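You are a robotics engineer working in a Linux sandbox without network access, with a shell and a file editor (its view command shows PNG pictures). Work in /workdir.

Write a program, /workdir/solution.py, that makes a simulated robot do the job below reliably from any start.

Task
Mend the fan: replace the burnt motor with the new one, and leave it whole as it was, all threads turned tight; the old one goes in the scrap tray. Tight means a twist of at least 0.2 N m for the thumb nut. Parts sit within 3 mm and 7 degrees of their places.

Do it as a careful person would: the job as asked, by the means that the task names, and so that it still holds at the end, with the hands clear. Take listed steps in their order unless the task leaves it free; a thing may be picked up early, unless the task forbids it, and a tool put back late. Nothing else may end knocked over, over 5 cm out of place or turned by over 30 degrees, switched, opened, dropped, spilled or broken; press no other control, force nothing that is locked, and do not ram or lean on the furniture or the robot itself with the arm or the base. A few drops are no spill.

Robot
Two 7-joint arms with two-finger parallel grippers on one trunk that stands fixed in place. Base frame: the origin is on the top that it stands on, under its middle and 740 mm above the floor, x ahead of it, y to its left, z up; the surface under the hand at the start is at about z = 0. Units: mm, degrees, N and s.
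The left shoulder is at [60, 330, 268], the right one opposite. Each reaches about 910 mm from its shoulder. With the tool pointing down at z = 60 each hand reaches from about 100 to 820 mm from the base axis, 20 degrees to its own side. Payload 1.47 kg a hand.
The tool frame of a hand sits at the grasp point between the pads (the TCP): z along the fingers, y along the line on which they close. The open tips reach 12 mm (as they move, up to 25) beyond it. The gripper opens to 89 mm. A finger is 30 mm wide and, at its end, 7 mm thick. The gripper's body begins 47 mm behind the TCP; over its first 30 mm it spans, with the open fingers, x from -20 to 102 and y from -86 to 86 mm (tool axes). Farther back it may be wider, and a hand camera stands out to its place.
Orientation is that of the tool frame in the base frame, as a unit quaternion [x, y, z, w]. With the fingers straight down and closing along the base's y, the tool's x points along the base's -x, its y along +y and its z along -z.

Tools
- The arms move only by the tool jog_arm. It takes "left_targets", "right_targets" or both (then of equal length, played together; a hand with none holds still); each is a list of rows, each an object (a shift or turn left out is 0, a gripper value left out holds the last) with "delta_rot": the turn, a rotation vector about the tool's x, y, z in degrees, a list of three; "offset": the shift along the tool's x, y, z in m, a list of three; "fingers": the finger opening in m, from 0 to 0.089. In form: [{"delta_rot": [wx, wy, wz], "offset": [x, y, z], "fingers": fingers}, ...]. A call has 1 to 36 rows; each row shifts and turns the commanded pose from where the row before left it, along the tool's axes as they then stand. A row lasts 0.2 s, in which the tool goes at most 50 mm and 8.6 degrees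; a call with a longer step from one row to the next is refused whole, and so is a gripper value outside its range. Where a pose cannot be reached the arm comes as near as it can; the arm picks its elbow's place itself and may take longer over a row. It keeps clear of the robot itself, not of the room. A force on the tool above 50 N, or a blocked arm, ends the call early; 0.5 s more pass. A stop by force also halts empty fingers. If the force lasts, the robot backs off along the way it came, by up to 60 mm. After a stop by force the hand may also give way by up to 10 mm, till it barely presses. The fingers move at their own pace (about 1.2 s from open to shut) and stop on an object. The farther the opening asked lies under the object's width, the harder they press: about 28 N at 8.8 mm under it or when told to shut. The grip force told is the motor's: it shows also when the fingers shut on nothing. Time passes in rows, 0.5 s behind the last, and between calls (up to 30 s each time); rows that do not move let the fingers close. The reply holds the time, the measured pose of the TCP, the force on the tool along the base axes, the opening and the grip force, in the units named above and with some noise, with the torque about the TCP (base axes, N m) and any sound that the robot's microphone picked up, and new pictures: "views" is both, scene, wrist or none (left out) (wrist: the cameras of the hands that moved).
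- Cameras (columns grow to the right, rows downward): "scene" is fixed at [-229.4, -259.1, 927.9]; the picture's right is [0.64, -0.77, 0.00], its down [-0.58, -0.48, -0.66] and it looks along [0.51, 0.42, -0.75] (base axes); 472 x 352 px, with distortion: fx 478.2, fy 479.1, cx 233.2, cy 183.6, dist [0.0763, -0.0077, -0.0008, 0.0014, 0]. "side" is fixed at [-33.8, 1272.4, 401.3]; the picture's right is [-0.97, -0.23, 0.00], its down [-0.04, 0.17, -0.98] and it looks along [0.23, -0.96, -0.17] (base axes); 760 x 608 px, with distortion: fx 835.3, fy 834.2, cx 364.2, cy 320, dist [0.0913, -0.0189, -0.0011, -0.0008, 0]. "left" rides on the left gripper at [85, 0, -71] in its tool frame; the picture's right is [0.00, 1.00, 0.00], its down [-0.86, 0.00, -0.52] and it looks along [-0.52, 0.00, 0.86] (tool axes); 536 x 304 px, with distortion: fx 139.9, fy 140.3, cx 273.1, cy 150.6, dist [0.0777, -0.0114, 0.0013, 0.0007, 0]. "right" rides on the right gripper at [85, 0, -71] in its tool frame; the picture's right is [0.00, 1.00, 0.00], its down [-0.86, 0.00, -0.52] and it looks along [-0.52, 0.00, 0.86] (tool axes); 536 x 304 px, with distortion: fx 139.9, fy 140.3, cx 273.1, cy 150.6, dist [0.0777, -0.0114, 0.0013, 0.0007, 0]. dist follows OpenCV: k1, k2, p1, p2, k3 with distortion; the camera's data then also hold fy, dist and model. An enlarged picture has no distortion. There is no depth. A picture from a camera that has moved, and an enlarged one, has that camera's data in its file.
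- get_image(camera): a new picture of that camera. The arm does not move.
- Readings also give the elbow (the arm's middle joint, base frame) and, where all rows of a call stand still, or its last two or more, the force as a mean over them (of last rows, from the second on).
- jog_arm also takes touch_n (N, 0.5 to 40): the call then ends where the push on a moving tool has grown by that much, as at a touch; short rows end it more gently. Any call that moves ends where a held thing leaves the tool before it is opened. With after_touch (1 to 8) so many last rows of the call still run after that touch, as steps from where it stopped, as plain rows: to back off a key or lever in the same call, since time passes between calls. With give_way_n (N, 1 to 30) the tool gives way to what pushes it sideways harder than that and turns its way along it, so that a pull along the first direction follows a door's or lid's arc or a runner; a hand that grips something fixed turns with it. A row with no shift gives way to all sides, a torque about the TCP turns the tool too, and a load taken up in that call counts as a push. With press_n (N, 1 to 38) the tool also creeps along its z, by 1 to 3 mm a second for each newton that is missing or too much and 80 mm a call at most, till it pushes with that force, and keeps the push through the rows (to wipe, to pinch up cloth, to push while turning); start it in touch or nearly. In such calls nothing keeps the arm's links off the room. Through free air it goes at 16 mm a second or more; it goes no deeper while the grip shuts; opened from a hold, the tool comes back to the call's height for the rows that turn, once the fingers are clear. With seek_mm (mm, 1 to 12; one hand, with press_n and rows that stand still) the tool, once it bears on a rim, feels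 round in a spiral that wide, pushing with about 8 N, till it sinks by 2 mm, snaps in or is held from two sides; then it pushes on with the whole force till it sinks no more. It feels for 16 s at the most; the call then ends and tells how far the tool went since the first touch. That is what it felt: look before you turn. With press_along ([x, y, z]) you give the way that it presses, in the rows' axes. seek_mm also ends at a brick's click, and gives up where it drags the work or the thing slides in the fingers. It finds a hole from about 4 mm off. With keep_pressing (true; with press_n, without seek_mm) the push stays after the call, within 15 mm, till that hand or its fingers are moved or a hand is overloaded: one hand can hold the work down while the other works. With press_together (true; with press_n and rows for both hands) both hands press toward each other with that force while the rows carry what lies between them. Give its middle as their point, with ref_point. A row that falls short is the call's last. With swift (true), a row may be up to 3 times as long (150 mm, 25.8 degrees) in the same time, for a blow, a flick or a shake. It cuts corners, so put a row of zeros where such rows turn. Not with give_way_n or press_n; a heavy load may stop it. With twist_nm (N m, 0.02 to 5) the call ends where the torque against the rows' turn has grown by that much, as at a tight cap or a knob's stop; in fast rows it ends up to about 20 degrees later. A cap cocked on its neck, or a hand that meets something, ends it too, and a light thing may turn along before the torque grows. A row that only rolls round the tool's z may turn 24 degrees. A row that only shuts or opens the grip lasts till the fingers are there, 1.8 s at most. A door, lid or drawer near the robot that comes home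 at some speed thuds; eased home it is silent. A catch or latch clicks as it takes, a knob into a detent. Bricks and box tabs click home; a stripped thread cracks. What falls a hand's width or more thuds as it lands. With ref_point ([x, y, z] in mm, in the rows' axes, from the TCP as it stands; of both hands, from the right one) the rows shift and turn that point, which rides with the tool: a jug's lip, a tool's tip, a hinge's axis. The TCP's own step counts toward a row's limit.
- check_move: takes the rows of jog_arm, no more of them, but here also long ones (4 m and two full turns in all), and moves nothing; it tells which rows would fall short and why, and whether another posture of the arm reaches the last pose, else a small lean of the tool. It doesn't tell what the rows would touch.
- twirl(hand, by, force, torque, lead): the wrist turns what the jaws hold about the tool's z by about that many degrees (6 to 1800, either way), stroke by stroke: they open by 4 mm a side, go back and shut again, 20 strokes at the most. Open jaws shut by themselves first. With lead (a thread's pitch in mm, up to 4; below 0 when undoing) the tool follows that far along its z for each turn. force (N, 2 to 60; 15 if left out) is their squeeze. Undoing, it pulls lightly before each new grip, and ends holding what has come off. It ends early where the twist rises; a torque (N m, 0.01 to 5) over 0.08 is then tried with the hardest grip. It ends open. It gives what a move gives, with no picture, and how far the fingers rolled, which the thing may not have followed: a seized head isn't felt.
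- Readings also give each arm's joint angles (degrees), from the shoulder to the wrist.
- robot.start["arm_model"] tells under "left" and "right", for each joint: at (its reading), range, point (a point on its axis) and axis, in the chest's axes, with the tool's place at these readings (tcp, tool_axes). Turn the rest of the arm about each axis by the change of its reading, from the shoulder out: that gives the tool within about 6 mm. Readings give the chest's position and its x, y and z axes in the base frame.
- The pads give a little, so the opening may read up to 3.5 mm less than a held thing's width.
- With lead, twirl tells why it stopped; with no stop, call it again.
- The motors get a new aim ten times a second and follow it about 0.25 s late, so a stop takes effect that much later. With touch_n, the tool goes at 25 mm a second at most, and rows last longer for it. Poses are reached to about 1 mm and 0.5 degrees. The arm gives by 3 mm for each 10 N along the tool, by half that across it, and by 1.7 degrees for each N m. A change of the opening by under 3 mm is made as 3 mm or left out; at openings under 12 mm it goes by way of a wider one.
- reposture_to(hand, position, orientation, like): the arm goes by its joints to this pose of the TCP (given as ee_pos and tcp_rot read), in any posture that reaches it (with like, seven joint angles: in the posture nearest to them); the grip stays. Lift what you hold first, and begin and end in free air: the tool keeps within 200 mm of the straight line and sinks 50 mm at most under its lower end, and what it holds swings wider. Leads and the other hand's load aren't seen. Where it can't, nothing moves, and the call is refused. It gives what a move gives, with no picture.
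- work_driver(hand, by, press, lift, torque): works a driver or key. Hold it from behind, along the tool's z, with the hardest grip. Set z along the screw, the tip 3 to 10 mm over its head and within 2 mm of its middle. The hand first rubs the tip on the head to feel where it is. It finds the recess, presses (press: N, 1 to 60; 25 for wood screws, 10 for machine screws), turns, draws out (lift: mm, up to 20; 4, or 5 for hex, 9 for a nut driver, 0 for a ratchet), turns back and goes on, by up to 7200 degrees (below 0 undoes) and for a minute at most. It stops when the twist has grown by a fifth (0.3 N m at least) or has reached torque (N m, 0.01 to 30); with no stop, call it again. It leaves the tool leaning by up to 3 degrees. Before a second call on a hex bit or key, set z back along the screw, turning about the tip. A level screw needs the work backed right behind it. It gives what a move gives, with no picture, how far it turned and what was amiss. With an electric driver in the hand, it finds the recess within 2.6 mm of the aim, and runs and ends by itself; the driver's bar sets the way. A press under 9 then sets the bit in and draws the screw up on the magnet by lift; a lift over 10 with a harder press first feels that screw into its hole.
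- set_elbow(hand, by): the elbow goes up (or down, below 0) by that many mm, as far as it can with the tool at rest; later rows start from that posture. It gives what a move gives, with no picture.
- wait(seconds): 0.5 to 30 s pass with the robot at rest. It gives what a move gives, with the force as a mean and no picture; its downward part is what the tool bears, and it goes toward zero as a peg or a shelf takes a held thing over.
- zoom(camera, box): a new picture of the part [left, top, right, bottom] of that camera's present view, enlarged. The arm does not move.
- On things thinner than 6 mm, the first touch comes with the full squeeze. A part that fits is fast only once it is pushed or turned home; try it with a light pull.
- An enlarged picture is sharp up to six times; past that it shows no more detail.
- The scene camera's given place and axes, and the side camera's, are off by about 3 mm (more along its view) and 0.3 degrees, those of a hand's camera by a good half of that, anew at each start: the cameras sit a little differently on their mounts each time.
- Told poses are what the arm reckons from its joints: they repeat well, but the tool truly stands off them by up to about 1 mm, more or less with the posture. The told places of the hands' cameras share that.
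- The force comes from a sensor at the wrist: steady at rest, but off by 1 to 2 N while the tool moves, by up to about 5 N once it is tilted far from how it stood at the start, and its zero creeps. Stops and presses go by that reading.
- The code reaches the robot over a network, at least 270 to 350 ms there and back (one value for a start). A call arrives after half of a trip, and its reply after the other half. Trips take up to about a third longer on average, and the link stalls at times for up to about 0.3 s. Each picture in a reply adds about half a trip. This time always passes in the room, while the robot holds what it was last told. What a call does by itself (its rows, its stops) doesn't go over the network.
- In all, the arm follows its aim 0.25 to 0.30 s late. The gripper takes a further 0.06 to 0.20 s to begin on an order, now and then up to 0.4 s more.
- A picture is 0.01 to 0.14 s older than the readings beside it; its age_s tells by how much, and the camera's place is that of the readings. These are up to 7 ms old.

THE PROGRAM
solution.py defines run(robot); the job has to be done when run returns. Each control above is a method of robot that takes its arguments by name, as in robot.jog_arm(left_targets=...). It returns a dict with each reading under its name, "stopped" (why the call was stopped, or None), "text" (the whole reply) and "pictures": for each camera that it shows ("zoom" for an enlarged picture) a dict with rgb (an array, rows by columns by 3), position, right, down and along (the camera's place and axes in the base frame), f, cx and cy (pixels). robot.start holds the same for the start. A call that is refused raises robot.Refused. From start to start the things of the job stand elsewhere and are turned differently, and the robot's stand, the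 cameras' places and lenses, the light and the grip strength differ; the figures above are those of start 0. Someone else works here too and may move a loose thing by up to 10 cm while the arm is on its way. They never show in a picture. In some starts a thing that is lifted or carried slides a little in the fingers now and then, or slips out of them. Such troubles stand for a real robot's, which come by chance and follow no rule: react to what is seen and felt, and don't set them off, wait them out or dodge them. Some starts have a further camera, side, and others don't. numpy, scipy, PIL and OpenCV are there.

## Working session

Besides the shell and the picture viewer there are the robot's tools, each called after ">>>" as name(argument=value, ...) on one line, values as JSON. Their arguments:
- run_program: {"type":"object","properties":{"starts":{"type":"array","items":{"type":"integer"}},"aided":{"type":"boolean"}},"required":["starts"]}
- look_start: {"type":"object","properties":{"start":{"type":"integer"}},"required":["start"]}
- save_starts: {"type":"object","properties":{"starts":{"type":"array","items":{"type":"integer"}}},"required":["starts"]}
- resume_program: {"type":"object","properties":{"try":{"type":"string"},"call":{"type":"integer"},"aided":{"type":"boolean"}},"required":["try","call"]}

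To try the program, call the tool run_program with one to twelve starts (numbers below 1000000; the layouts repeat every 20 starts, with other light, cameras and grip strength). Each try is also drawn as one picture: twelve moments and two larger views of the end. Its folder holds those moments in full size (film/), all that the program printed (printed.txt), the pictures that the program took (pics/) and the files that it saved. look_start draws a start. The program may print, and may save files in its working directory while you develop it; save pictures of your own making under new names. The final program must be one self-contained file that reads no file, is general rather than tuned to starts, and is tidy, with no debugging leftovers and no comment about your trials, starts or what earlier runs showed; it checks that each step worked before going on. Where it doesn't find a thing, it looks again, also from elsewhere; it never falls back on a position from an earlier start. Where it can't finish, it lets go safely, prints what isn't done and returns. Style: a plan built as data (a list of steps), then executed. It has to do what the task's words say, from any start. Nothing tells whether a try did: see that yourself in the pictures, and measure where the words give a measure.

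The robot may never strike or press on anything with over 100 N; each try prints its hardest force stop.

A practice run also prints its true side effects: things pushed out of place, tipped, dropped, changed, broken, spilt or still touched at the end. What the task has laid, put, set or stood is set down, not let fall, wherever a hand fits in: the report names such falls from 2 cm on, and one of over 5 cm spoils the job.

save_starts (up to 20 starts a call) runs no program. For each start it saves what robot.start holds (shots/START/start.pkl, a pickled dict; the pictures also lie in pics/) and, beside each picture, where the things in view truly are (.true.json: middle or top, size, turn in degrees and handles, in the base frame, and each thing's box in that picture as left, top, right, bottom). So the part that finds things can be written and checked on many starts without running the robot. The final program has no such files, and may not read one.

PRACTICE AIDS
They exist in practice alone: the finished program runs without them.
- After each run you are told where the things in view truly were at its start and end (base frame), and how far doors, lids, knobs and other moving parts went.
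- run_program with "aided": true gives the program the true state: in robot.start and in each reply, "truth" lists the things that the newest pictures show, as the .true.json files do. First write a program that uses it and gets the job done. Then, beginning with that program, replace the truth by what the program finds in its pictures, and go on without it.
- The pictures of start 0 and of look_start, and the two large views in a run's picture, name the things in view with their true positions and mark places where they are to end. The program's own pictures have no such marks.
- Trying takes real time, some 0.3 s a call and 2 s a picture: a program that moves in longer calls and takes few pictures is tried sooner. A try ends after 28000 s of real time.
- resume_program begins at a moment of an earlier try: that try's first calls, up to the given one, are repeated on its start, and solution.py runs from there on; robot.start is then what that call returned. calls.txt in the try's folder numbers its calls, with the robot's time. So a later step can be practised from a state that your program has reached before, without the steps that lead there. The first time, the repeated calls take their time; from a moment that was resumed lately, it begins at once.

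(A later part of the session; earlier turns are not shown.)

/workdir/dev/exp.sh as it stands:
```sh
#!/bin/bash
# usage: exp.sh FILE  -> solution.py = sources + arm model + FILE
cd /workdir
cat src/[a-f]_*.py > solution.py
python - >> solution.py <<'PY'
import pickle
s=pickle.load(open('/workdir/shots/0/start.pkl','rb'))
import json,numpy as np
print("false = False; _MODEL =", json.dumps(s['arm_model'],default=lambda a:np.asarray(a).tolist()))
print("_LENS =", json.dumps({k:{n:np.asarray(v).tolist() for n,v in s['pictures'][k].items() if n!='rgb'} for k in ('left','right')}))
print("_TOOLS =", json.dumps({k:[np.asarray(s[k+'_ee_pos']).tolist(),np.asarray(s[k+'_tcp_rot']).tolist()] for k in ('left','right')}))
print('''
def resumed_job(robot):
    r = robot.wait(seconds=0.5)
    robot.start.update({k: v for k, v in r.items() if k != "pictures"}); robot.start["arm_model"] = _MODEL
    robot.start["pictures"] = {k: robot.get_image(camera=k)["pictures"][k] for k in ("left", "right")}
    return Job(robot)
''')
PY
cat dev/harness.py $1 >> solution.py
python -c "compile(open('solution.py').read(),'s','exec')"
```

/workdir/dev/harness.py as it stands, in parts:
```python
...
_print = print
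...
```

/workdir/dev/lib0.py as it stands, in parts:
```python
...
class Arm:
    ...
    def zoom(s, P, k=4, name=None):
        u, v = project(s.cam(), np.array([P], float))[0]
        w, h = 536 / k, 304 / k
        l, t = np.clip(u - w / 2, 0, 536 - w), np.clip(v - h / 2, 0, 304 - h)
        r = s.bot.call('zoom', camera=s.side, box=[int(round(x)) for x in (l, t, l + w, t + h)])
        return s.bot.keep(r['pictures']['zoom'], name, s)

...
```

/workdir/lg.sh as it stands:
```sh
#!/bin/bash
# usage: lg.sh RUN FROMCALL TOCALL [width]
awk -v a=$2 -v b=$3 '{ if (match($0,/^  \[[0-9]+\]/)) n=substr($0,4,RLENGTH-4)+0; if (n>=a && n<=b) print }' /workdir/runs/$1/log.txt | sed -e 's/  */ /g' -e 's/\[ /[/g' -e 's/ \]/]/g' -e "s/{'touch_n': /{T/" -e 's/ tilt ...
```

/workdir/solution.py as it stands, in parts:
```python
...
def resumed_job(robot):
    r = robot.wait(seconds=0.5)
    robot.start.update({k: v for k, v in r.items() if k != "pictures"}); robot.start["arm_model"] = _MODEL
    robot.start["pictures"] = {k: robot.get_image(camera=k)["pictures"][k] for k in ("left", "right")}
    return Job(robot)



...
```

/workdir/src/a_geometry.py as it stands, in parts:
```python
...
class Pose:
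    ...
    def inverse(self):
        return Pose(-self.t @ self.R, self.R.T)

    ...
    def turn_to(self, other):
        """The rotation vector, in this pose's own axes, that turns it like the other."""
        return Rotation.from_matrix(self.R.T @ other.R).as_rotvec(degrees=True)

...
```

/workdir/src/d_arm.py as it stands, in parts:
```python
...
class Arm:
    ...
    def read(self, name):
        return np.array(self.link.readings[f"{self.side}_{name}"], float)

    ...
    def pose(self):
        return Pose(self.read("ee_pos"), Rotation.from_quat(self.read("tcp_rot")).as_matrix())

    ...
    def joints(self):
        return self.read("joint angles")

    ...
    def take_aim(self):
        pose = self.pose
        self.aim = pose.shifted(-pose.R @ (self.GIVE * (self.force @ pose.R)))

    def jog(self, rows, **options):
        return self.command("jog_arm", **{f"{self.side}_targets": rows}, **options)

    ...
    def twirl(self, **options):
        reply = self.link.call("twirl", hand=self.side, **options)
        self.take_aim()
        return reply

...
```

```bash
cd /workdir && ./lg.sh 021_start18 95 112 220; sed -n 97,104p runs/021_start18/calls.txt; cat > dev/x2.py <<'E'
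def run(robot):
    job = resumed_job(robot); _S["job"] = job; a, b = job.arms
    def truth():
        r = robot.zoom(camera="left", box=[200, 80, 340, 240])
        _print("   ", [(t["name"], t["centre"], t["yaw"], t["tilt"], t["foot_top_z"]) for t in r["truth"] if t["name"] in ("thumb nut", "fan frame")])
    truth()
    _print(a.limits.tolist(), a.joints)
    a.take_aim()
    def show(tag, r): _print(tag, a.pose.t, "F", a.force, "T", a.read("ft_torque").round(3).tolist(), "w", a.opening, a.read("gripper_force"), "j7", a.joints[6], r["stopped"], [l for l in r["text"].split("\n") if "heard" in l])
    for stroke in range(5):
        show("back", a.jog([{"delta_rot": [0, 0, 22.5]}] * 8))
        show("shut", a.jog([{"fingers": 0.0}, {}, {}]))
        for part in range(4):
            r = a.jog([{"delta_rot": [0, 0, -15], "offset": [0, 0, -15 / 360 / 1000]}] * 3 + [{}, {}], twist_nm=0.25)
            show(f"  turn {stroke}.{part}", r)
        truth()
        show("open", a.jog([{"fingers": 0.036}, {}]))
        truth()
E
bash dev/exp.sh dev/x2.py
```

```text
 [96] t=164 l jog_3 p=[179.6 -44.7 109.] y-60 l0.3 F=[0.2 -0.2 -0.2] w=36.9 g=0.0 j=[72 -3 0 142 0 41 12] 
 [97] t=166 l jog_7 {T6} p=[180. -43.9 82.7] y-60 l0.2 F=[-0.2 -0.3 -0.4] w=36.3 g=0.1 j=[72 0 0 144 0 36 12] 
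 [98] t=168 l jog_1 p=[180. -44. 83.] y-60 l0.2 F=[0. -0.3 -1.] w=36.3 g=0.1 j=[72 0 0 144 0 36 12] 
 [99] t=242 l twir {'by': -1800, 'force': 30, 'lead': -1.0} p=[180.2 -43. 85.4] y80 l0.7 F=[0. 0. -0.5] w=37.2 g=0.1 j=[46 0 26 143 0 38 152] fingers rolled: -861.0 | strokes: 7
 [100] t=318 l twir {'by': -1800, 'force': 30, 'lead': -1.0} p=[178.9 -44. 88.2] y80 l0.4 F=[0.4 0.2 -0.8] w=36.0 g=0.0 j=[38 -1 34 144 1 38 152] fingers rolled: -900.0 | strokes: 6
 [101] t=390 l twir {'by': -1800, 'force': 30, 'lead': -1.0} p=[180.1 -44.6 89.7] y-62 l0.5 F=[0.2 0.1 -0.5] w=36.0 g=0.2 j=[37 -1 35 143 1 38 9] fingers rolled: -639.0 | strokes: 6
 [102] t=426 l twir {'by': -1800, 'force': 30, 'lead': -1.0} p=[179.9 -43.8 89.5] y-79 l0.5 F=[0.1 0.1 -0.2] w=36.9 g=0.0 j=[37 -1 35 143 1 38 -8] it turns too hard, or the strokes slip, at about 0.45 N m fingers rolled:
!! Beginning a step again: the first nut has not come off: it turns too hard, or the strokes slip, at about 0.45 N m
 [103] t=428 l jog_5 {T12} p=[180.1 -44. 101.9] y-79 l0.5 F=[0.2 0. -0.4] w=36.9 g=0.0 j=[37 -3 35 143 3 40 -10] 
 [104] t=430 l jog_6 p=[180. -43.9 204.8] y-79 l0.5 F=[0.3 -0.1 -0.6] w=36.9 g=0.0 j=[38 -15 32 134 10 59 -15] 
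 [105] t=434 l repo {'LIKE': [72, -13, 0, 135, 0, 58, 132]} p=[179.5 -44.1 205.] y60 l0.3 F=[0.2 0. -0.7] w=36.9 g=0.1 j=[68 -13 4 135 1 58 132] 
 fit confirm #106 frame s=0.97 like=0.81 [179.2 9.9 -0.] y-0.1 d=[-0.6 0.3 0.] [-0. 0. -0.1] ERR [-0.8 -0.1 -0.] -0.1
 [108] t=437 l jog_3 p=[178.8 -44.4 109.5] y60 l0.1 F=[0. -0.6 -0.1] w=36.9 g=0.1 j=[67 -4 5 142 1 41 132] 
 [109] t=439 l jog_7 {T6} p=[179.7 -43.7 82.3] y60 l0.1 F=[0.3 -0.1 -0.6] w=36.9 g=0.0 j=[67 0 6 144 0 36 132] 
 [110] t=440 l jog_1 p=[179.7 -43.8 82.7] y60 l0.1 F=[0. 0. -0.5] w=36.9 g=0.1 j=[67 0 6 144 0 36 132] 
 [111] t=481 l twir {'by': -1800, 'force': 30, 'lead': -1.0} p=[178.5 -36.6 89.] y79 l0.5 F=[0. -0.3 -1.2] w=23.9 g=28.1 j=[52 -2 20 145 2 38 150] it has come off its thread and is still held fingers rolled: -381.0 | str
 [112] t=482 l jog_5 {T12} p=[178.8 -36.4 101.3] y79 l0.5 F=[-0.1 -0.1 -0.7] w=23.9 g=27.7 j=[52 -4 20 144 3 40 149] 
97 166.5 s jog_arm
98 167.5 s jog_arm
99 241.9 s twirl
100 317.5 s twirl
101 390.0 s twirl
102 426.4 s twirl
103 428.3 s jog_arm
104 430.4 s jog_arm
```

>>> resume_program(try="021_start18", call=100, aided=true)

```text
start 18: the program ran to its end; ended at 394 s after 49 calls; force stops 0; side effects: none; picture: runs/025_start18/film.png
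truly, at the start (base frame, mm): new motor middle [59.0, 213.0, 41.0], turned -141.0 degrees; grommet middle [180.0, 10.0, 45.0], turned -90.0 degrees; motor bridge middle [180.0, 10.0, 46.0], turned -90.0 degrees; fan wheel middle [181.0, 9.0, 86.0], turned -90.0 degrees; thumb nut middle [180.0, 64.0, 60.0], turned -90.0 degrees; thumb nut middle [180.0, -44.0, 60.0], turned -90.0 degrees; fan guard middle [180.0, 10.0, 112.0], turned -90.0 degrees; burnt motor middle [194.0, 10.0, 47.0], turned -90.0 degrees; scrap top [240.0, -350.0, 4.0], turned -90.0 degrees; leaflet middle [493.0, -66.0, 133.0], turned -83.0 degrees; scrap tray middle [240.0, -350.0, 18.0], turned -90.0 degrees; fan frame middle [180.0, 10.0, 53.0], turned -90.0 degrees
truly, at the end (base frame, mm): new motor middle [59.0, 213.0, 41.0], turned -141.0 degrees; grommet middle [179.0, 11.0, 45.0], turned -91.0 degrees; motor bridge middle [179.0, 10.0, 46.0], turned -90.0 degrees; fan wheel middle [173.0, -178.0, 16.0], turned -161.0 degrees; thumb nut middle [179.0, 64.0, 60.0], turned -90.0 degrees; thumb nut middle [179.0, -43.0, 66.0], turned 44.0 degrees; fan guard middle [321.0, 224.0, 14.0], turned -45.0 degrees; burnt motor middle [192.0, 11.0, 47.0], turned -91.0 degrees; scrap top [240.0, -350.0, 4.0], turned -90.0 degrees; fan frame middle [179.0, 10.0, 53.0], turned -90.0 degrees; leaflet middle [493.0, -66.0, 133.0], turned -83.0 degrees; scrap tray middle [240.0, -350.0, 18.0], turned -90.0 degrees
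('thumb nut', [179.0, -44.0, 66.0], 44.0, 1, [58.0, 75.0]), ('fan frame', [179.0, 11.0, 53.0], -90.0, 0, [0.0, 106.0])]
open [178.8 -43.9  88.2] F [ 0.1 -0.1 -0.7] T [0.03, 0.01, 0.0] w 36.0 0.1 j7 151.3 None []
    [('thumb nut', [179.0, 65.0, 60.0], -90.0, 0, [52.0, 69.0]), ('thumb nut', [179.0, -44.0, 66.0], 44.0, 0, [58.0, 75.0]), ('fan frame', [179.0, 11.0, 53.0], -90.0, 0, [0.0, 106.0])]
back [178.7 -44.   88. ] F [ 0.2  0.4 -0.9] T [-0.06, 0.03, 0.0] w 36.0 0.1 j7 -28.4 None []
shut [179.1 -44.   88. ] F [ 0.   0.4 -0.8] T [-0.01, 0.04, 0.0] w 23.6 28.1 j7 -28.2 None []
  turn 3.0 [179.2 -43.8  88. ] F [ 0.1 -0.1 -0.5] T [0.0, 0.06, 0.01] w 23.6 27.9 j7 16.5 None []
  turn 3.1 [178.9 -43.7  88. ] F [ 0.2  0.3 -0.7] T [-0.06, 0.06, 0.01] w 23.6 27.8 j7 61.5 None []
  turn 3.2 [178.9 -43.7  88.1] F [ 0.5  0.2 -0.6] T [-0.01, 0.06, 0.0] w 23.6 27.8 j7 106.4 None []
  turn 3.3 [179.  -43.6  88.1] F [ 0.4  0.3 -0.3] T [-0.02, 0.03, 0.0] w 23.6 28.0 j7 151.4 None []
    [('thumb nut', [179.0, 64.0, 60.0], -90.0, 0, [52.0, 69.0]), ('thumb nut', [179.0, -43.0, 66.0], -136.0, 1, [58.0, 75.0]), ('fan frame', [179.0, 10.0, 53.0], -90.0, 0, [0.0, 106.0])]
open [178.9 -43.7  88. ] F [ 0.4  0.2 -0.8] T [-0.03, 0.06, 0.01] w 36.0 0.0 j7 151.3 None []
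    [('thumb nut', [179.0, 64.0, 60.0], -90.0, 0, [52.0, 69.0]), ('thumb nut', [179.0, -44.0, 66.0], -136.0, 0, [58.0, 75.0]), ('fan frame', [179.0, 10.0, 53.0], -90.0, 0, [0.0, 106.0])]
back [178.9 -44.1  88.6] F [ 0.   0.1 -0.3] T [-0.01, 0.01, 0.0] w 36.0 0.0 j7 -27.9 None []
shut [178.7 -43.6  88.2] F [ 0.2  0.2 -0.6] T [0.0, 0.03, 0.01] w 23.6 28.0 j7 -27.8 None []
  turn 4.0 [178.5 -43.6  88.2] F [ 0.1  0.2 -0.5] T [-0.04, 0.02, 0.01] w 23.6 27.5 j7 16.8 None []
  turn 4.1 [178.9 -44.   88.2] F [ 0.3  0.2 -0.7] T [-0.02, 0.03, 0.01] w 23.6 28.2 j7 61.6 None []
  turn 4.2 [179.  -44.   88.3] F [ 0.3  0.1 -0.6] T [0.0, 0.02, 0.01] w 23.6 27.6 j7 106.6 None []
  turn 4.3 [178.8 -44.   88.3] F [ 0.1  0.1 -0.4] T [-0.04, 0.01, 0.01] w 23.6 27.7 j7 151.6 None []
    [('thumb nut', [179.0, 64.0, 60.0], -90.0, 0, [52.0, 69.0]), ('thumb nut', [179.0, -43.0, 66.0], 44.0, 1, [58.0, 75.0]), ('fan frame', [179.0, 10.0, 53.0], -90.0, 0, [0.0, 106.0])]
open [178.9 -43.9  88.2] F [ 0.1  0.2 -0.6] T [-0.03, 0.01, 0.01] w 36.0 0.1 j7 151.6 None []
    [('thumb nut', [179.0, 64.0, 60.0], -90.0, 0, [52.0, 69.0]), ('thumb nut', [179.0, -43.0, 66.0], 44.0, 0, [58.0, 75.0]), ('fan frame', [179.0, 10.0, 53.0], -90.0, 0, [0.0, 106.0])]
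```

```bash
cd /workdir && sed -e "s/('thumb nut', \[[0-9.]*, 6[0-9.]*, 60.0\][^)]*), //" runs/025_start18/printed.txt | cut -c1-170 | head -36
```

```text
    [('thumb nut', [179.0, -43.0, 65.0], -136.0, 0, [57.0, 74.0]), ('fan frame', [179.0, 11.0, 53.0], -90.0, 0, [0.0, 106.0])]
[[-175.0, 175.0], [-116.0, 118.0], [-175.0, 175.0], [-3.0, 181.0], [-175.0, 175.0], [-95.0, 178.0], [-175.0, 175.0]] [ 37.9  -0.8  34.4 143.5   0.9  37.5 151.5]
back [178.6 -43.9  88.7] F [ 0.5  0.  -0.2] T [0.0, 0.07, 0.01] w 36.0 0.1 j7 -28.2 None []
shut [178.9 -43.9  87.8] F [-0.3 -0.1 -0.5] T [0.01, 0.05, 0.01] w 23.6 27.9 j7 -27.9 None []
  turn 0.0 [179.1 -43.9  87.9] F [ 0.4  0.1 -0.5] T [0.01, 0.04, 0.02] w 23.6 27.6 j7 16.3 None []
  turn 0.1 [179.2 -43.7  88.1] F [ 0.4  0.9 -0.5] T [-0.1, 0.02, 0.03] w 23.6 27.8 j7 61.3 None []
  turn 0.2 [179.1 -43.5  88.2] F [-0.1  0.2 -0.3] T [0.0, 0.04, 0.03] w 23.6 28.0 j7 106.5 None []
  turn 0.3 [179.  -43.5  88.3] F [ 0.3  0.3 -0.6] T [-0.03, 0.05, 0.02] w 23.6 28.1 j7 151.6 None []
    [('thumb nut', [179.0, -44.0, 66.0], 44.0, 0, [57.0, 74.0]), ('fan frame', [179.0, 10.0, 53.0], -90.0, 0, [0.0, 106.0])]
open [179.  -43.5  88.3] F [ 0.4  0.  -0.9] T [0.01, 0.06, -0.01] w 36.0 0.1 j7 151.6 None []
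    [('thumb nut', [179.0, -44.0, 66.0], 44.0, 0, [57.0, 74.0]), ('fan frame', [179.0, 10.0, 53.0], -90.0, 0, [0.0, 106.0])]
back [178.9 -43.9  88. ] F [ 0.4 -0.1 -0.6] T [0.01, 0.05, 0.0] w 36.0 0.0 j7 -28.5 None []
shut [178.9 -43.9  87.8] F [ 0.5 -0.1 -0.5] T [0.02, 0.07, 0.0] w 23.6 28.2 j7 -28.3 None []
  turn 1.0 [179.1 -43.8  88. ] F [ 0.4  0.2 -0.7] T [-0.01, 0.04, 0.03] w 23.6 27.9 j7 16.1 None []
  turn 1.1 [179.2 -43.7  88.1] F [ 0.3  0.5 -0.7] T [-0.06, 0.06, 0.02] w 23.6 28.2 j7 61.5 None []
  turn 1.2 [179.2 -43.6  88.2] F [ 0.   1.2 -0.4] T [-0.18, -0.14, 0.03] w 23.6 28.5 j7 106.1 None []
  turn 1.3 [179.  -43.5  88.3] F [ 0.2  0.1 -0.6] T [0.01, 0.05, 0.03] w 23.6 28.3 j7 151.5 None []
    [('thumb nut', [179.0, -44.0, 66.0], -136.0, 0, [58.0, 75.0]), ('fan frame', [179.0, 10.0, 53.0], -90.0, 0, [0.0, 106.0])]
open [179.  -43.5  88.3] F [ 0.2  0.4 -0.9] T [-0.05, 0.03, 0.0] w 36.0 0.1 j7 151.5 None []
    [('thumb nut', [179.0, -44.0, 66.0], -136.0, 0, [58.0, 75.0]), ('fan frame', [179.0, 10.0, 53.0], -90.0, 0, [0.0, 106.0])]
back [178.3 -43.9  87.9] F [ 0.4  0.3 -0.5] T [-0.04, 0.05, 0.01] w 36.0 0.1 j7 -28.5 None []
shut [178.6 -43.9  88. ] F [ 0.   0.1 -0.4] T [-0.02, -0.03, 0.0] w 23.6 27.8 j7 -28.4 None []
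  turn 2.0 [178.8 -43.8  88.2] F [ 0.4  0.  -0.5] T [-0.02, 0.06, 0.03] w 23.6 28.0 j7 16.3 None []
  turn 2.1 [178.7 -44.   88.2] F [ 0.1  0.3 -0.6] T [-0.01, 0.03, 0.01] w 23.6 27.5 j7 61.5 None []
  turn 2.2 [178.7 -44.   88.3] F [ 0.4  0.1 -0.2] T [-0.01, 0.04, 0.01] w 23.6 28.3 j7 106.8 None []
  turn 2.3 [178.8 -43.8  88.3] F [ 0.3  0.  -0.6] T [0.0, 0.05, 0.01] w 23.6 27.6 j7 151.4 None []
    [('thumb nut', [179.0, -44.0, 66.0], 44.0, 1, [58.0, 75.0]), ('fan frame', [179.0, 11.0, 53.0], -90.0, 0, [0.0, 106.0])]
open [178.8 -43.9  88.2] F [ 0.1 -0.1 -0.7] T [0.03, 0.01, 0.0] w 36.0 0.1 j7 151.3 None []
    [('thumb nut', [179.0, -44.0, 66.0], 44.0, 0, [58.0, 75.0]), ('fan frame', [179.0, 11.0, 53.0], -90.0, 0, [0.0, 106.0])]
back [178.7 -44.   88. ] F [ 0.2  0.4 -0.9] T [-0.06, 0.03, 0.0] w 36.0 0.1 j7 -28.4 None []
shut [179.1 -44.   88. ] F [ 0.   0.4 -0.8] T [-0.01, 0.04, 0.0] w 23.6 28.1 j7 -28.2 None []
  turn 3.0 [179.2 -43.8  88. ] F [ 0.1 -0.1 -0.5] T [0.0, 0.06, 0.01] w 23.6 27.9 j7 16.5 None []
  turn 3.1 [178.9 -43.7  88. ] F [ 0.2  0.3 -0.7] T [-0.06, 0.06, 0.01] w 23.6 27.8 j7 61.5 None []
  turn 3.2 [178.9 -43.7  88.1] F [ 0.5  0.2 -0.6] T [-0.01, 0.06, 0.0] w 23.6 27.8 j7 106.4 None []
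  turn 3.3 [179.  -43.6  88.1] F [ 0.4  0.3 -0.3] T [-0.02, 0.03, 0.0] w 23.6 28.0 j7 151.4 None []
    [('thumb nut', [179.0, -43.0, 66.0], -136.0, 1, [58.0, 75.0]), ('fan frame', [179.0, 10.0, 53.0], -90.0, 0, [0.0, 106.0])]
```

```bash
cd /workdir && cat > dev/xlib.py <<'E'
def helpers(robot, job, a, names):
    def truth(tag=""):
        r = robot.zoom(camera=a.side, box=[150, 20, 400, 280])
        _print("   ", tag, [(t["name"][:9], t["centre"], t["yaw"], t["tilt"], t["foot_top_z"][0]) for t in r["truth"] if t["name"] in names])
        return {t["name"]: t for t in r["truth"]}
    def show(tag, r): _print(tag, a.pose.t, "F", a.force, "Tz", round(a.read("ft_torque")[2], 3), "w", a.opening, "j7", a.joints[6].round(), (r["stopped"] or "")[:90], [l[:150] for l in r["text"].split("\n") if "heard" in l or "rolled" in l or "went" in l or "sank" in l])
    def turn(angle, step, **k):
        n = int(round(abs(angle) / step)); d = angle / n
        return a.jog([{"delta_rot": [0, 0, d], "offset": [0, 0, d / 360 / 1000]}] * n + [{}, {}], **k)
    return truth, show, turn
E
cat dev/xlib.py - > dev/x3.py <<'E'
def run(robot):
    job = resumed_job(robot); _S["job"] = job; a, b = job.arms
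    truth, show, turn = helpers(robot, job, a, ("thumb nut", "fan frame"))
    for k in range(2):
        show("twirl", a.twirl(by=-360, force=30, lead=-1.0)); truth()
        if a.opening < 30: break
    if a.opening < 30:
        show("down", a.jog([{"offset": [0, 0, .001]}] * 12, touch_n=3)); truth()
    else:
        show("back", a.jog([{"delta_rot": [0, 0, 22.5]}] * 4))
        show("shut", a.jog([{"fingers": 0.0}, {}, {}]))
        for k in range(3): show("t", turn(-10, 2, twist_nm=0.2)); truth()
    a.jog([{"fingers": 0.036}, {}]); truth()
    j7 = a.joints[6]; n = int(abs(j7 - 90) / 20) + 1
    show("back", a.jog([{"delta_rot": [0, 0, (j7 - 90) / n]}] * n))
    for stroke in range(14):
        a.jog([{"fingers": 0.0}, {}])
        if stroke < 11:
            r = turn(180, 15, twist_nm=0.1); show(f"stroke {stroke}", r)
            if r["stopped"]: break
        else:
            for k in range(18):
                r = turn(10, 2); show(f"  slow {stroke}.{k}", r)
                if abs(a.read("ft_torque")[2]) > 0.1: break
            if abs(a.read("ft_torque")[2]) > 0.1: break
        a.jog([{"fingers": 0.036}] + [{"delta_rot": [0, 0, -22.5]}] * 8)
        if stroke % 3 == 0: truth()
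    truth()
    for k in range(8): show("tight", turn(2, 1))
    truth()
    a.jog([{"fingers": 0.036}, {}]); a.jog([{"fingers": 0.0}, {}])
    for k in range(12): show("undo", turn(-2, 1))
    truth()
E
bash dev/exp.sh dev/x3.py
```

```text
(no output)
```

>>> resume_program(try="021_start18", call=100, aided=true)

```text
start 18: the program ran to its end; ended at 584 s after 97 calls; force stops 0; side effects: ef nut1 is still touched; picture: runs/026_start18/film.png
truly, at the start (base frame, mm): new motor middle [59.0, 213.0, 41.0], turned -141.0 degrees; grommet middle [180.0, 10.0, 45.0], turned -90.0 degrees; motor bridge middle [180.0, 10.0, 46.0], turned -90.0 degrees; fan wheel middle [181.0, 9.0, 86.0], turned -90.0 degrees; thumb nut middle [180.0, 64.0, 60.0], turned -90.0 degrees; thumb nut middle [180.0, -44.0, 60.0], turned -90.0 degrees; fan guard middle [180.0, 10.0, 112.0], turned -90.0 degrees; burnt motor middle [194.0, 10.0, 47.0], turned -90.0 degrees; scrap top [240.0, -350.0, 4.0], turned -90.0 degrees; leaflet middle [493.0, -66.0, 133.0], turned -83.0 degrees; scrap tray middle [240.0, -350.0, 18.0], turned -90.0 degrees; fan frame middle [180.0, 10.0, 53.0], turned -90.0 degrees
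truly, at the end (base frame, mm): new motor middle [59.0, 213.0, 41.0], turned -141.0 degrees; grommet middle [179.0, 11.0, 45.0], turned -91.0 degrees; motor bridge middle [179.0, 11.0, 46.0], turned -90.0 degrees; fan wheel middle [173.0, -178.0, 16.0], turned -161.0 degrees; thumb nut middle [179.0, 65.0, 60.0], turned -90.0 degrees; thumb nut middle [179.0, -43.0, 60.0], turned 40.0 degrees; fan guard middle [321.0, 224.0, 14.0], turned -45.0 degrees; burnt motor middle [192.0, 11.0, 47.0], turned -91.0 degrees; scrap top [240.0, -350.0, 4.0], turned -90.0 degrees; fan frame middle [179.0, 11.0, 53.0], turned -90.0 degrees; leaflet middle [493.0, -66.0, 133.0], turned -83.0 degrees; scrap tray middle [240.0, -350.0, 18.0], turned -90.0 degrees
Tz -0.01 w 23.9 j7 -40.0  []
  slow 11.13 [179.2 -43.4  88.7] F [ 0.  -0.8 -4.1] Tz 0.01 w 23.9 j7 -50.0  []
  slow 11.14 [179.2 -43.4  88.6] F [ 0.2 -0.8 -4.4] Tz -0.01 w 23.9 j7 -60.0  []
  slow 11.15 [179.2 -43.4  88.6] F [ 0.4 -1.  -3.9] Tz -0.01 w 23.9 j7 -70.0  []
  slow 11.16 [179.1 -43.4  88.6] F [ 0.4 -1.2 -4.3] Tz 0.0 w 23.9 j7 -79.0  []
  slow 11.17 [179.  -43.3  88.6] F [ 0.4 -1.4 -4.4] Tz 0.03 w 23.9 j7 -89.0  []
  slow 12.0 [179.2 -43.3  89. ] F [-0.3  0.6  0.2] Tz 0.08 w 23.9 j7 81.0  []
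  slow 12.1 [179.4 -43.3  89. ] F [ 0.2 -0.2 -0.7] Tz 0.28 w 23.9 j7 71.0  []
     [('thumb nut', [179.0, 65.0, 60.0], -90.0, 0, 52.0), ('thumb nut', [179.0, -43.0, 60.0], 37.0, 0, 52.0), ('fan frame', [179.0, 11.0, 53.0], -90.0, 0, 0.0)]
tight [179.2 -43.4  89. ] F [-0.5  0.  -0.3] Tz 0.27 w 23.9 j7 69.0  []
tight [179.3 -43.4  89. ] F [-0.1 -0.3 -0.6] Tz 0.31 w 23.9 j7 67.0  []
tight [179.4 -43.4  89. ] F [ 0.  -0.2 -0.7] Tz 0.3 w 23.9 j7 65.0  []
tight [179.4 -43.5  89. ] F [1.5 2.1 0.3] Tz 0.26 w 24.5 j7 63.0  []
tight [179.1 -43.5  89. ] F [-0.6  0.  -0.6] Tz 0.31 w 24.5 j7 61.0  []
tight [179.4 -43.5  89. ] F [ 0.1 -0.5 -0.5] Tz 0.22 w 24.5 j7 59.0  []
tight [179.4 -43.5  88.9] F [-0.1 -0.6 -0.6] Tz 0.23 w 24.8 j7 57.0  []
tight [179.5 -43.6  88.9] F [ 0.1 -0.2 -0.3] Tz 0.18 w 24.8 j7 55.0  []
     [('thumb nut', [179.0, 65.0, 60.0], -90.0, 0, 52.0), ('thumb nut', [179.0, -43.0, 60.0], 30.0, 0, 52.0), ('fan frame', [179.0, 11.0, 53.0], -90.0, 0, 0.0)]
undo [179.4 -43.6  88.9] F [ 0.1  0.1 -0.5] Tz -0.02 w 24.8 j7 56.0  []
undo [179.4 -43.5  88.9] F [ 0.   0.  -0.7] Tz -0.06 w 24.5 j7 58.0  []
undo [179.4 -43.5  88.9] F [-0.1  0.3  0.3] Tz 0.02 w 24.5 j7 60.0  []
undo [179.3 -43.5  88.9] F [0.  0.1 0.1] Tz -0.02 w 23.9 j7 62.0  []
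undo [179.2 -43.5  88.9] F [-0.1  0.   0.1] Tz -0.08 w 23.9 j7 64.0  []
undo [179.2 -43.4  88.9] F [ 0.1  0.1 -0.5] Tz -0.15 w 23.6 j7 66.0  []
undo [179.1 -43.4  88.9] F [-0.2  0.5  0.2] Tz -0.27 w 23.9 j7 68.0  []
undo [179.  -43.4  88.9] F [ 0.3 -0.5 -0.5] Tz -0.18 w 23.9 j7 70.0  []
undo [179.  -43.4  88.9] F [ 0.  -0.3 -0.2] Tz -0.16 w 23.9 j7 72.0  []
undo [179.  -43.4  88.9] F [ 0.1 -0.1 -0.3] Tz -0.18 w 23.9 j7 74.0  []
undo [179.  -43.4  88.9] F [ 0.3 -0.4 -0.7] Tz -0.09 w 23.9 j7 76.0  []
undo [179.  -43.4  88.9] F [ 0.5 -0.8 -0.7] Tz -0.2 w 23.9 j7 78.0  []
     [('thumb nut', [179.0, 65.0, 60.0], -90.0, 0, 52.0), ('thumb nut', [179.0, -43.0, 60.0], 40.0, 0, 52.0), ('fan frame', [179.0, 11.0, 53.0], -90.0, 0, 0.0)]
```

```bash
cd /workdir && sed -e "s/('thumb nut', \[[0-9.]*, 6[0-9.]*, 60.0\][^)]*), //" runs/026_start18/printed.txt | cut -c1-190
```

```text
twirl [179.  -44.4  89.2] F [ 0.1  0.3 -0.9] Tz 0.0 w 36.0 j7 151.0  ['fingers rolled: -360.0']
     [('thumb nut', [179.0, -43.0, 66.0], -136.0, 0, 58.0), ('fan frame', [179.0, 11.0, 53.0], -90.0, 0, 0.0)]
twirl [178.9 -43.5  94.3] F [ 0.2  0.2 -1.2] Tz 0.0 w 23.6 j7 151.0 it has come off its thread and is still held ['fingers rolled: -180.0']
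     [('thumb nut', [179.0, -44.0, 72.0], 44.0, 0, 63.0), ('fan frame', [179.0, 10.0, 53.0], -90.0, 0, 0.0)]
down [178.5 -43.5  88.6] F [-0.2 -0.3 -0.6] Tz 0.0 w 23.6 j7 152.0 stopped in row 7 (left hand): the force on the tool changed by as much as was asked; the c []
     [('thumb nut', [179.0, -44.0, 66.0], 44.0, 0, 58.0), ('fan frame', [179.0, 10.0, 53.0], -90.0, 0, 0.0)]
     [('thumb nut', [179.0, -44.0, 66.0], 44.0, 0, 58.0), ('fan frame', [179.0, 10.0, 53.0], -90.0, 0, 0.0)]
back [178.6 -43.7  89.1] F [ 0.3 -0.3 -0.5] Tz 0.0 w 36.0 j7 90.0  []
stroke 0 [178.4 -43.6  88.5] F [-0.1  0.1 -0.5] Tz -0.02 w 24.8 j7 -90.0  []
     [('thumb nut', [179.0, -44.0, 66.0], -135.0, 0, 57.0), ('fan frame', [179.0, 10.0, 53.0], -90.0, 0, 0.0)]
stroke 1 [178.7 -43.3  88.5] F [-0.4 -1.6 -0.7] Tz 0.01 w 24.8 j7 -90.0  []
stroke 2 [179.  -43.2  88.3] F [ 1.  -1.7 -3.3] Tz -0.02 w 24.8 j7 -90.0  []
stroke 3 [178.7 -43.3  88.5] F [ 0.7 -0.5 -0.5] Tz -0.01 w 24.5 j7 -90.0  []
     [('thumb nut', [179.0, -43.0, 64.0], 46.0, 0, 56.0), ('fan frame', [179.0, 11.0, 53.0], -90.0, 0, 0.0)]
stroke 4 [179.  -43.   88.3] F [ 0.9 -1.7 -0.2] Tz 0.01 w 24.5 j7 -90.0  []
stroke 5 [179.3 -43.1  88.4] F [ 2.3  1.7 -0.4] Tz 0.01 w 24.5 j7 -90.0  []
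stroke 6 [178.9 -43.1  88.6] F [ 0.5  0.1 -0.3] Tz -0.01 w 24.5 j7 -90.0  []
     [('thumb nut', [179.0, -43.0, 63.0], -132.0, 0, 54.0), ('fan frame', [179.0, 11.0, 53.0], -90.0, 0, 0.0)]
stroke 7 [178.8 -43.2  88.6] F [ 0.  -0.1 -0.6] Tz -0.01 w 24.5 j7 -90.0  []
stroke 8 [179.3 -43.2  88.5] F [ 2.1  1.8 -0.7] Tz 0.03 w 24.5 j7 -89.0  []
stroke 9 [178.9 -43.   88.2] F [ 1.  -1.8 -3.3] Tz -0.02 w 24.5 j7 -90.0  []
     [('thumb nut', [179.0, -43.0, 61.0], 49.0, 0, 53.0), ('fan frame', [179.0, 11.0, 53.0], -90.0, 0, 0.0)]
stroke 10 [178.8 -43.2  88.3] F [ 0.8 -1.9 -1.2] Tz -0.02 w 24.5 j7 -90.0  []
  slow 11.0 [178.7 -43.2  88.6] F [ 0.1  0.  -0.4] Tz -0.02 w 24.5 j7 81.0  []
  slow 11.1 [178.7 -43.2  88.6] F [ 0.1 -0.3 -0.3] Tz 0.0 w 24.5 j7 70.0  []
  slow 11.2 [178.8 -43.2  88.6] F [ 0.  -0.1 -0.5] Tz -0.01 w 24.5 j7 60.0  []
  slow 11.3 [178.8 -43.3  88.6] F [-0.2 -0.3 -0.4] Tz -0.01 w 24.5 j7 50.0  []
  slow 11.4 [178.8 -43.3  88.5] F [-0.6 -0.3 -0.3] Tz 0.01 w 24.5 j7 40.0  []
  slow 11.5 [178.8 -43.3  88.5] F [-0.3  0.  -0.3] Tz 0.0 w 24.5 j7 30.0  []
  slow 11.6 [178.7 -43.5  88.5] F [-0.1 -0.3 -0.5] Tz 0.0 w 24.5 j7 21.0  []
  slow 11.7 [178.7 -43.5  88.5] F [ 0.4  0.  -0.3] Tz -0.01 w 24.5 j7 10.0  []
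  slow 11.8 [178.7 -43.5  88.5] F [ 0.2 -1.  -0.5] Tz 0.0 w 24.5 j7 0.0  []
  slow 11.9 [178.6 -43.2  88.5] F [-0.2 -0.5 -0.8] Tz 0.0 w 23.9 j7 -10.0  []
  slow 11.10 [178.4 -43.1  88.7] F [ 0.6 -1.2 -3.8] Tz -0.01 w 23.9 j7 -20.0  []
  slow 11.11 [179.3 -43.5  88.7] F [-1.3  0.3 -3.8] Tz 0.02 w 23.9 j7 -30.0  []
  slow 11.12 [179.2 -43.5  88.7] F [-0.1 -0.9 -4.4] Tz -0.01 w 23.9 j7 -40.0  []
  slow 11.13 [179.2 -43.4  88.7] F [ 0.  -0.8 -4.1] Tz 0.01 w 23.9 j7 -50.0  []
  slow 11.14 [179.2 -43.4  88.6] F [ 0.2 -0.8 -4.4] Tz -0.01 w 23.9 j7 -60.0  []
  slow 11.15 [179.2 -43.4  88.6] F [ 0.4 -1.  -3.9] Tz -0.01 w 23.9 j7 -70.0  []
  slow 11.16 [179.1 -43.4  88.6] F [ 0.4 -1.2 -4.3] Tz 0.0 w 23.9 j7 -79.0  []
  slow 11.17 [179.  -43.3  88.6] F [ 0.4 -1.4 -4.4] Tz 0.03 w 23.9 j7 -89.0  []
  slow 12.0 [179.2 -43.3  89. ] F [-0.3  0.6  0.2] Tz 0.08 w 23.9 j7 81.0  []
  slow 12.1 [179.4 -43.3  89. ] F [ 0.2 -0.2 -0.7] Tz 0.28 w 23.9 j7 71.0  []
     [('thumb nut', [179.0, -43.0, 60.0], 37.0, 0, 52.0), ('fan frame', [179.0, 11.0, 53.0], -90.0, 0, 0.0)]
tight [179.2 -43.4  89. ] F [-0.5  0.  -0.3] Tz 0.27 w 23.9 j7 69.0  []
tight [179.3 -43.4  89. ] F [-0.1 -0.3 -0.6] Tz 0.31 w 23.9 j7 67.0  []
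tight [179.4 -43.4  89. ] F [ 0.  -0.2 -0.7] Tz 0.3 w 23.9 j7 65.0  []
tight [179.4 -43.5  89. ] F [1.5 2.1 0.3] Tz 0.26 w 24.5 j7 63.0  []
tight [179.1 -43.5  89. ] F [-0.6  0.  -0.6] Tz 0.31 w 24.5 j7 61.0  []
tight [179.4 -43.5  89. ] F [ 0.1 -0.5 -0.5] Tz 0.22 w 24.5 j7 59.0  []
tight [179.4 -43.5  88.9] F [-0.1 -0.6 -0.6] Tz 0.23 w 24.8 j7 57.0  []
tight [179.5 -43.6  88.9] F [ 0.1 -0.2 -0.3] Tz 0.18 w 24.8 j7 55.0  []
     [('thumb nut', [179.0, -43.0, 60.0], 30.0, 0, 52.0), ('fan frame', [179.0, 11.0, 53.0], -90.0, 0, 0.0)]
undo [179.4 -43.6  88.9] F [ 0.1  0.1 -0.5] Tz -0.02 w 24.8 j7 56.0  []
undo [179.4 -43.5  88.9] F [ 0.   0.  -0.7] Tz -0.06 w 24.5 j7 58.0  []
undo [179.4 -43.5  88.9] F [-0.1  0.3  0.3] Tz 0.02 w 24.5 j7 60.0  []
undo [179.3 -43.5  88.9] F [0.  0.1 0.1] Tz -0.02 w 23.9 j7 62.0  []
undo [179.2 -43.5  88.9] F [-0.1  0.   0.1] Tz -0.08 w 23.9 j7 64.0  []
undo [179.2 -43.4  88.9] F [ 0.1  0.1 -0.5] Tz -0.15 w 23.6 j7 66.0  []
undo [179.1 -43.4  88.9] F [-0.2  0.5  0.2] Tz -0.27 w 23.9 j7 68.0  []
undo [179.  -43.4  88.9] F [ 0.3 -0.5 -0.5] Tz -0.18 w 23.9 j7 70.0  []
undo [179.  -43.4  88.9] F [ 0.  -0.3 -0.2] Tz -0.16 w 23.9 j7 72.0  []
undo [179.  -43.4  88.9] F [ 0.1 -0.1 -0.3] Tz -0.18 w 23.9 j7 74.0  []
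undo [179.  -43.4  88.9] F [ 0.3 -0.4 -0.7] Tz -0.09 w 23.9 j7 76.0  []
undo [179.  -43.4  88.9] F [ 0.5 -0.8 -0.7] Tz -0.2 w 23.9 j7 78.0  []
     [('thumb nut', [179.0, -43.0, 60.0], 40.0, 0, 52.0), ('fan frame', [179.0, 11.0, 53.0], -90.0, 0, 0.0)]
```

```bash
cd /workdir && cat dev/xlib.py - > dev/x4.py <<'E'
def run(robot):
    job = resumed_job(robot); _S["job"] = job; a, b = job.arms
    np.set_printoptions(precision=2)
    a.jog([{"offset": [0, 0, -.02]}] * 4)
    def test(tag, calls, **k):
        p = a.pose; out = []
        for rows in calls: a.jog(rows, **k); out.append(p.inverse(a.pose.t))
        _print(tag, out[-1], p.turn_to(a.pose), [round(float(np.abs(o).max()), 1) for o in out[:-1]])
    for ax in range(3):
        e = np.eye(3)[ax] / 1000
        for d in (.04, .14, -.04, -.14): test(f"ax{ax} 36x{d}", [[{"offset": (e * d).tolist()}] * 36])
        test(f"ax{ax} 10 calls x0.3", [[{"offset": (e * .3).tolist()}]] * 10)
        test(f"ax{ax} 5 calls x-0.6", [[{"offset": (e * -.6).tolist()}]] * 5)
    test("roll+lead", [[{"offset": [0, 0, .0001], "delta_rot": [0, 0, 4]}] * 30])
    test("roll-lead", [[{"offset": [0, 0, -.0001], "delta_rot": [0, 0, -4]}] * 30])
    test("roll+lead .5 once", [[{"offset": [0, 0, .0005], "delta_rot": [0, 0, 4]}] + [{"delta_rot": [0, 0, 4]}] * 5] * 5)
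    test("roll-lead .5 once twist", [[{"offset": [0, 0, -.0005], "delta_rot": [0, 0, -4]}] + [{"delta_rot": [0, 0, -4]}] * 5] * 5, twist_nm=.1)
    test("zero calls", [[{}]] * 8)
    test("up-down", [[{"offset": [0, 0, -.02]}] * 3, [{"offset": [0, 0, .002]}] * 30] * 4)
E
bash dev/exp.sh dev/x4.py
```

```text
(no output)
```

>>> resume_program(try="021_start18", call=100)

```text
start 18: the program ran to its end; ended at 543 s after 89 calls; force stops 0; side effects: none; picture: runs/027_start18/film.png
truly, at the start (base frame, mm): new motor middle [59.0, 213.0, 41.0], turned -141.0 degrees; grommet middle [180.0, 10.0, 45.0], turned -90.0 degrees; motor bridge middle [180.0, 10.0, 46.0], turned -90.0 degrees; fan wheel middle [181.0, 9.0, 86.0], turned -90.0 degrees; thumb nut middle [180.0, 64.0, 60.0], turned -90.0 degrees; thumb nut middle [180.0, -44.0, 60.0], turned -90.0 degrees; fan guard middle [180.0, 10.0, 112.0], turned -90.0 degrees; burnt motor middle [194.0, 10.0, 47.0], turned -90.0 degrees; scrap top [240.0, -350.0, 4.0], turned -90.0 degrees; leaflet middle [493.0, -66.0, 133.0], turned -83.0 degrees; scrap tray middle [240.0, -350.0, 18.0], turned -90.0 degrees; fan frame middle [180.0, 10.0, 53.0], turned -90.0 degrees
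truly, at the end (base frame, mm): new motor middle [59.0, 213.0, 41.0], turned -141.0 degrees; grommet middle [179.0, 11.0, 45.0], turned -91.0 degrees; motor bridge middle [179.0, 10.0, 46.0], turned -90.0 degrees; fan wheel middle [173.0, -178.0, 16.0], turned -161.0 degrees; thumb nut middle [179.0, 65.0, 60.0], turned -90.0 degrees; thumb nut middle [179.0, -43.0, 65.0], turned -136.0 degrees; fan guard middle [321.0, 224.0, 14.0], turned -45.0 degrees; burnt motor middle [192.0, 11.0, 47.0], turned -91.0 degrees; scrap top [240.0, -350.0, 4.0], turned -90.0 degrees; fan frame middle [179.0, 11.0, 53.0], turned -90.0 degrees; leaflet middle [493.0, -66.0, 133.0], turned -83.0 degrees; scrap tray middle [240.0, -350.0, 18.0], turned -90.0 degrees
ax0 36x0.04 [-0.16  0.23  0.3 ] [ 0.01  0.16 -0.09] []
ax0 36x0.14 [3.52 0.39 0.12] [0. 0. 0.] []
ax0 36x-0.04 [-0.1   0.02 -0.  ] [0. 0. 0.] []
ax0 36x-0.14 [-3.49 -0.19 -0.22] [ 0.16 -0.01  0.  ] []
ax0 10 calls x0.3 [ 2.12 -0.08 -0.19] [-0.16  0.01 -0.  ] [0.1, 0.0, 0.0, 0.8, 0.7, 0.7, 2.2, 2.1, 2.1]
ax0 5 calls x-0.6 [-2.52 -0.46  0.39] [0. 0. 0.] [0.0, 0.0, 1.6, 1.5]
ax1 36x0.04 [0.12 0.08 0.  ] [0. 0. 0.] []
ax1 36x0.14 [-0.32  3.31 -0.11] [0. 0. 0.] []
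ax1 36x-0.04 [0. 0. 0.] [0. 0. 0.] []
ax1 36x-0.14 [ 0.11 -3.37  0.51] [ 0.16 -0.01  0.  ] []
ax1 10 calls x0.3 [ 0.04  3.03 -1.02] [-0.16  0.01 -0.  ] [0.1, 0.9, 0.9, 0.9, 2.6, 2.5, 2.5, 2.5, 3.2]
ax1 5 calls x-0.6 [ 0.28 -3.    0.01] [ 0.16 -0.01  0.  ] [0.0, 0.6, 0.5, 2.2]
ax2 36x0.04 [-0.1   0.02 -0.1 ] [-0.16  0.01 -0.  ] []
ax2 36x0.14 [-0.01  0.11  4.4 ] [ 0.16 -0.01  0.  ] []
ax2 36x-0.04 [0. 0. 0.] [-0.16  0.01 -0.  ] []
ax2 36x-0.14 [ 0.09 -0.23 -4.2 ] [0. 0. 0.] []
ax2 10 calls x0.3 [ 0.16 -0.12  3.2 ] [0. 0. 0.] [0.1, 0.1, 1.4, 1.3, 1.3, 2.4, 2.3, 2.3, 2.3]
ax2 5 calls x-0.6 [-0.2   1.04 -3.  ] [-0.01 -0.16  0.  ] [0.8, 0.8, 2.0, 1.9]
roll+lead [-0.1  -0.48  2.9 ] [ -0.07   0.08 119.74] []
roll-lead [ 0.25 -0.48 -2.3 ] [  -0.03   -0.34 -119.97] []
roll+lead .5 once [-0.38 -0.43  1.9 ] [  0.12   0.23 120.23] [0.1, 0.3, 0.6, 1.6]
roll-lead .5 once twist [ 0.29 -0.26 -2.5 ] [   0.24   -0.07 -119.99] [0.5, 1.1, 1.3, 2.1]
zero calls [-0.02 -0.1   0.  ] [-0.    0.    0.16] [0.1, 0.1, 0.1, 0.0, 0.1, 0.1, 0.1]
up-down [ 0.42 -0.48  0.31] [0.09 0.07 0.  ] [59.7, 0.3, 59.8, 0.2, 60.4, 0.5, 59.9]
```

```bash
cd /workdir && cat runs/027_start18/printed.txt | cut -c1-190
```

```text
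ax0 36x0.04 [-0.16  0.23  0.3 ] [ 0.01  0.16 -0.09] []
ax0 36x0.14 [3.52 0.39 0.12] [0. 0. 0.] []
ax0 36x-0.04 [-0.1   0.02 -0.  ] [0. 0. 0.] []
ax0 36x-0.14 [-3.49 -0.19 -0.22] [ 0.16 -0.01  0.  ] []
ax0 10 calls x0.3 [ 2.12 -0.08 -0.19] [-0.16  0.01 -0.  ] [0.1, 0.0, 0.0, 0.8, 0.7, 0.7, 2.2, 2.1, 2.1]
ax0 5 calls x-0.6 [-2.52 -0.46  0.39] [0. 0. 0.] [0.0, 0.0, 1.6, 1.5]
ax1 36x0.04 [0.12 0.08 0.  ] [0. 0. 0.] []
ax1 36x0.14 [-0.32  3.31 -0.11] [0. 0. 0.] []
ax1 36x-0.04 [0. 0. 0.] [0. 0. 0.] []
ax1 36x-0.14 [ 0.11 -3.37  0.51] [ 0.16 -0.01  0.  ] []
ax1 10 calls x0.3 [ 0.04  3.03 -1.02] [-0.16  0.01 -0.  ] [0.1, 0.9, 0.9, 0.9, 2.6, 2.5, 2.5, 2.5, 3.2]
ax1 5 calls x-0.6 [ 0.28 -3.    0.01] [ 0.16 -0.01  0.  ] [0.0, 0.6, 0.5, 2.2]
ax2 36x0.04 [-0.1   0.02 -0.1 ] [-0.16  0.01 -0.  ] []
ax2 36x0.14 [-0.01  0.11  4.4 ] [ 0.16 -0.01  0.  ] []
ax2 36x-0.04 [0. 0. 0.] [-0.16  0.01 -0.  ] []
ax2 36x-0.14 [ 0.09 -0.23 -4.2 ] [0. 0. 0.] []
ax2 10 calls x0.3 [ 0.16 -0.12  3.2 ] [0. 0. 0.] [0.1, 0.1, 1.4, 1.3, 1.3, 2.4, 2.3, 2.3, 2.3]
ax2 5 calls x-0.6 [-0.2   1.04 -3.  ] [-0.01 -0.16  0.  ] [0.8, 0.8, 2.0, 1.9]
roll+lead [-0.1  -0.48  2.9 ] [ -0.07   0.08 119.74] []
roll-lead [ 0.25 -0.48 -2.3 ] [  -0.03   -0.34 -119.97] []
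roll+lead .5 once [-0.38 -0.43  1.9 ] [  0.12   0.23 120.23] [0.1, 0.3, 0.6, 1.6]
roll-lead .5 once twist [ 0.29 -0.26 -2.5 ] [   0.24   -0.07 -119.99] [0.5, 1.1, 1.3, 2.1]
zero calls [-0.02 -0.1   0.  ] [-0.    0.    0.16] [0.1, 0.1, 0.1, 0.0, 0.1, 0.1, 0.1]
up-down [ 0.42 -0.48  0.31] [0.09 0.07 0.  ] [59.7, 0.3, 59.8, 0.2, 60.4, 0.5, 59.9]
```

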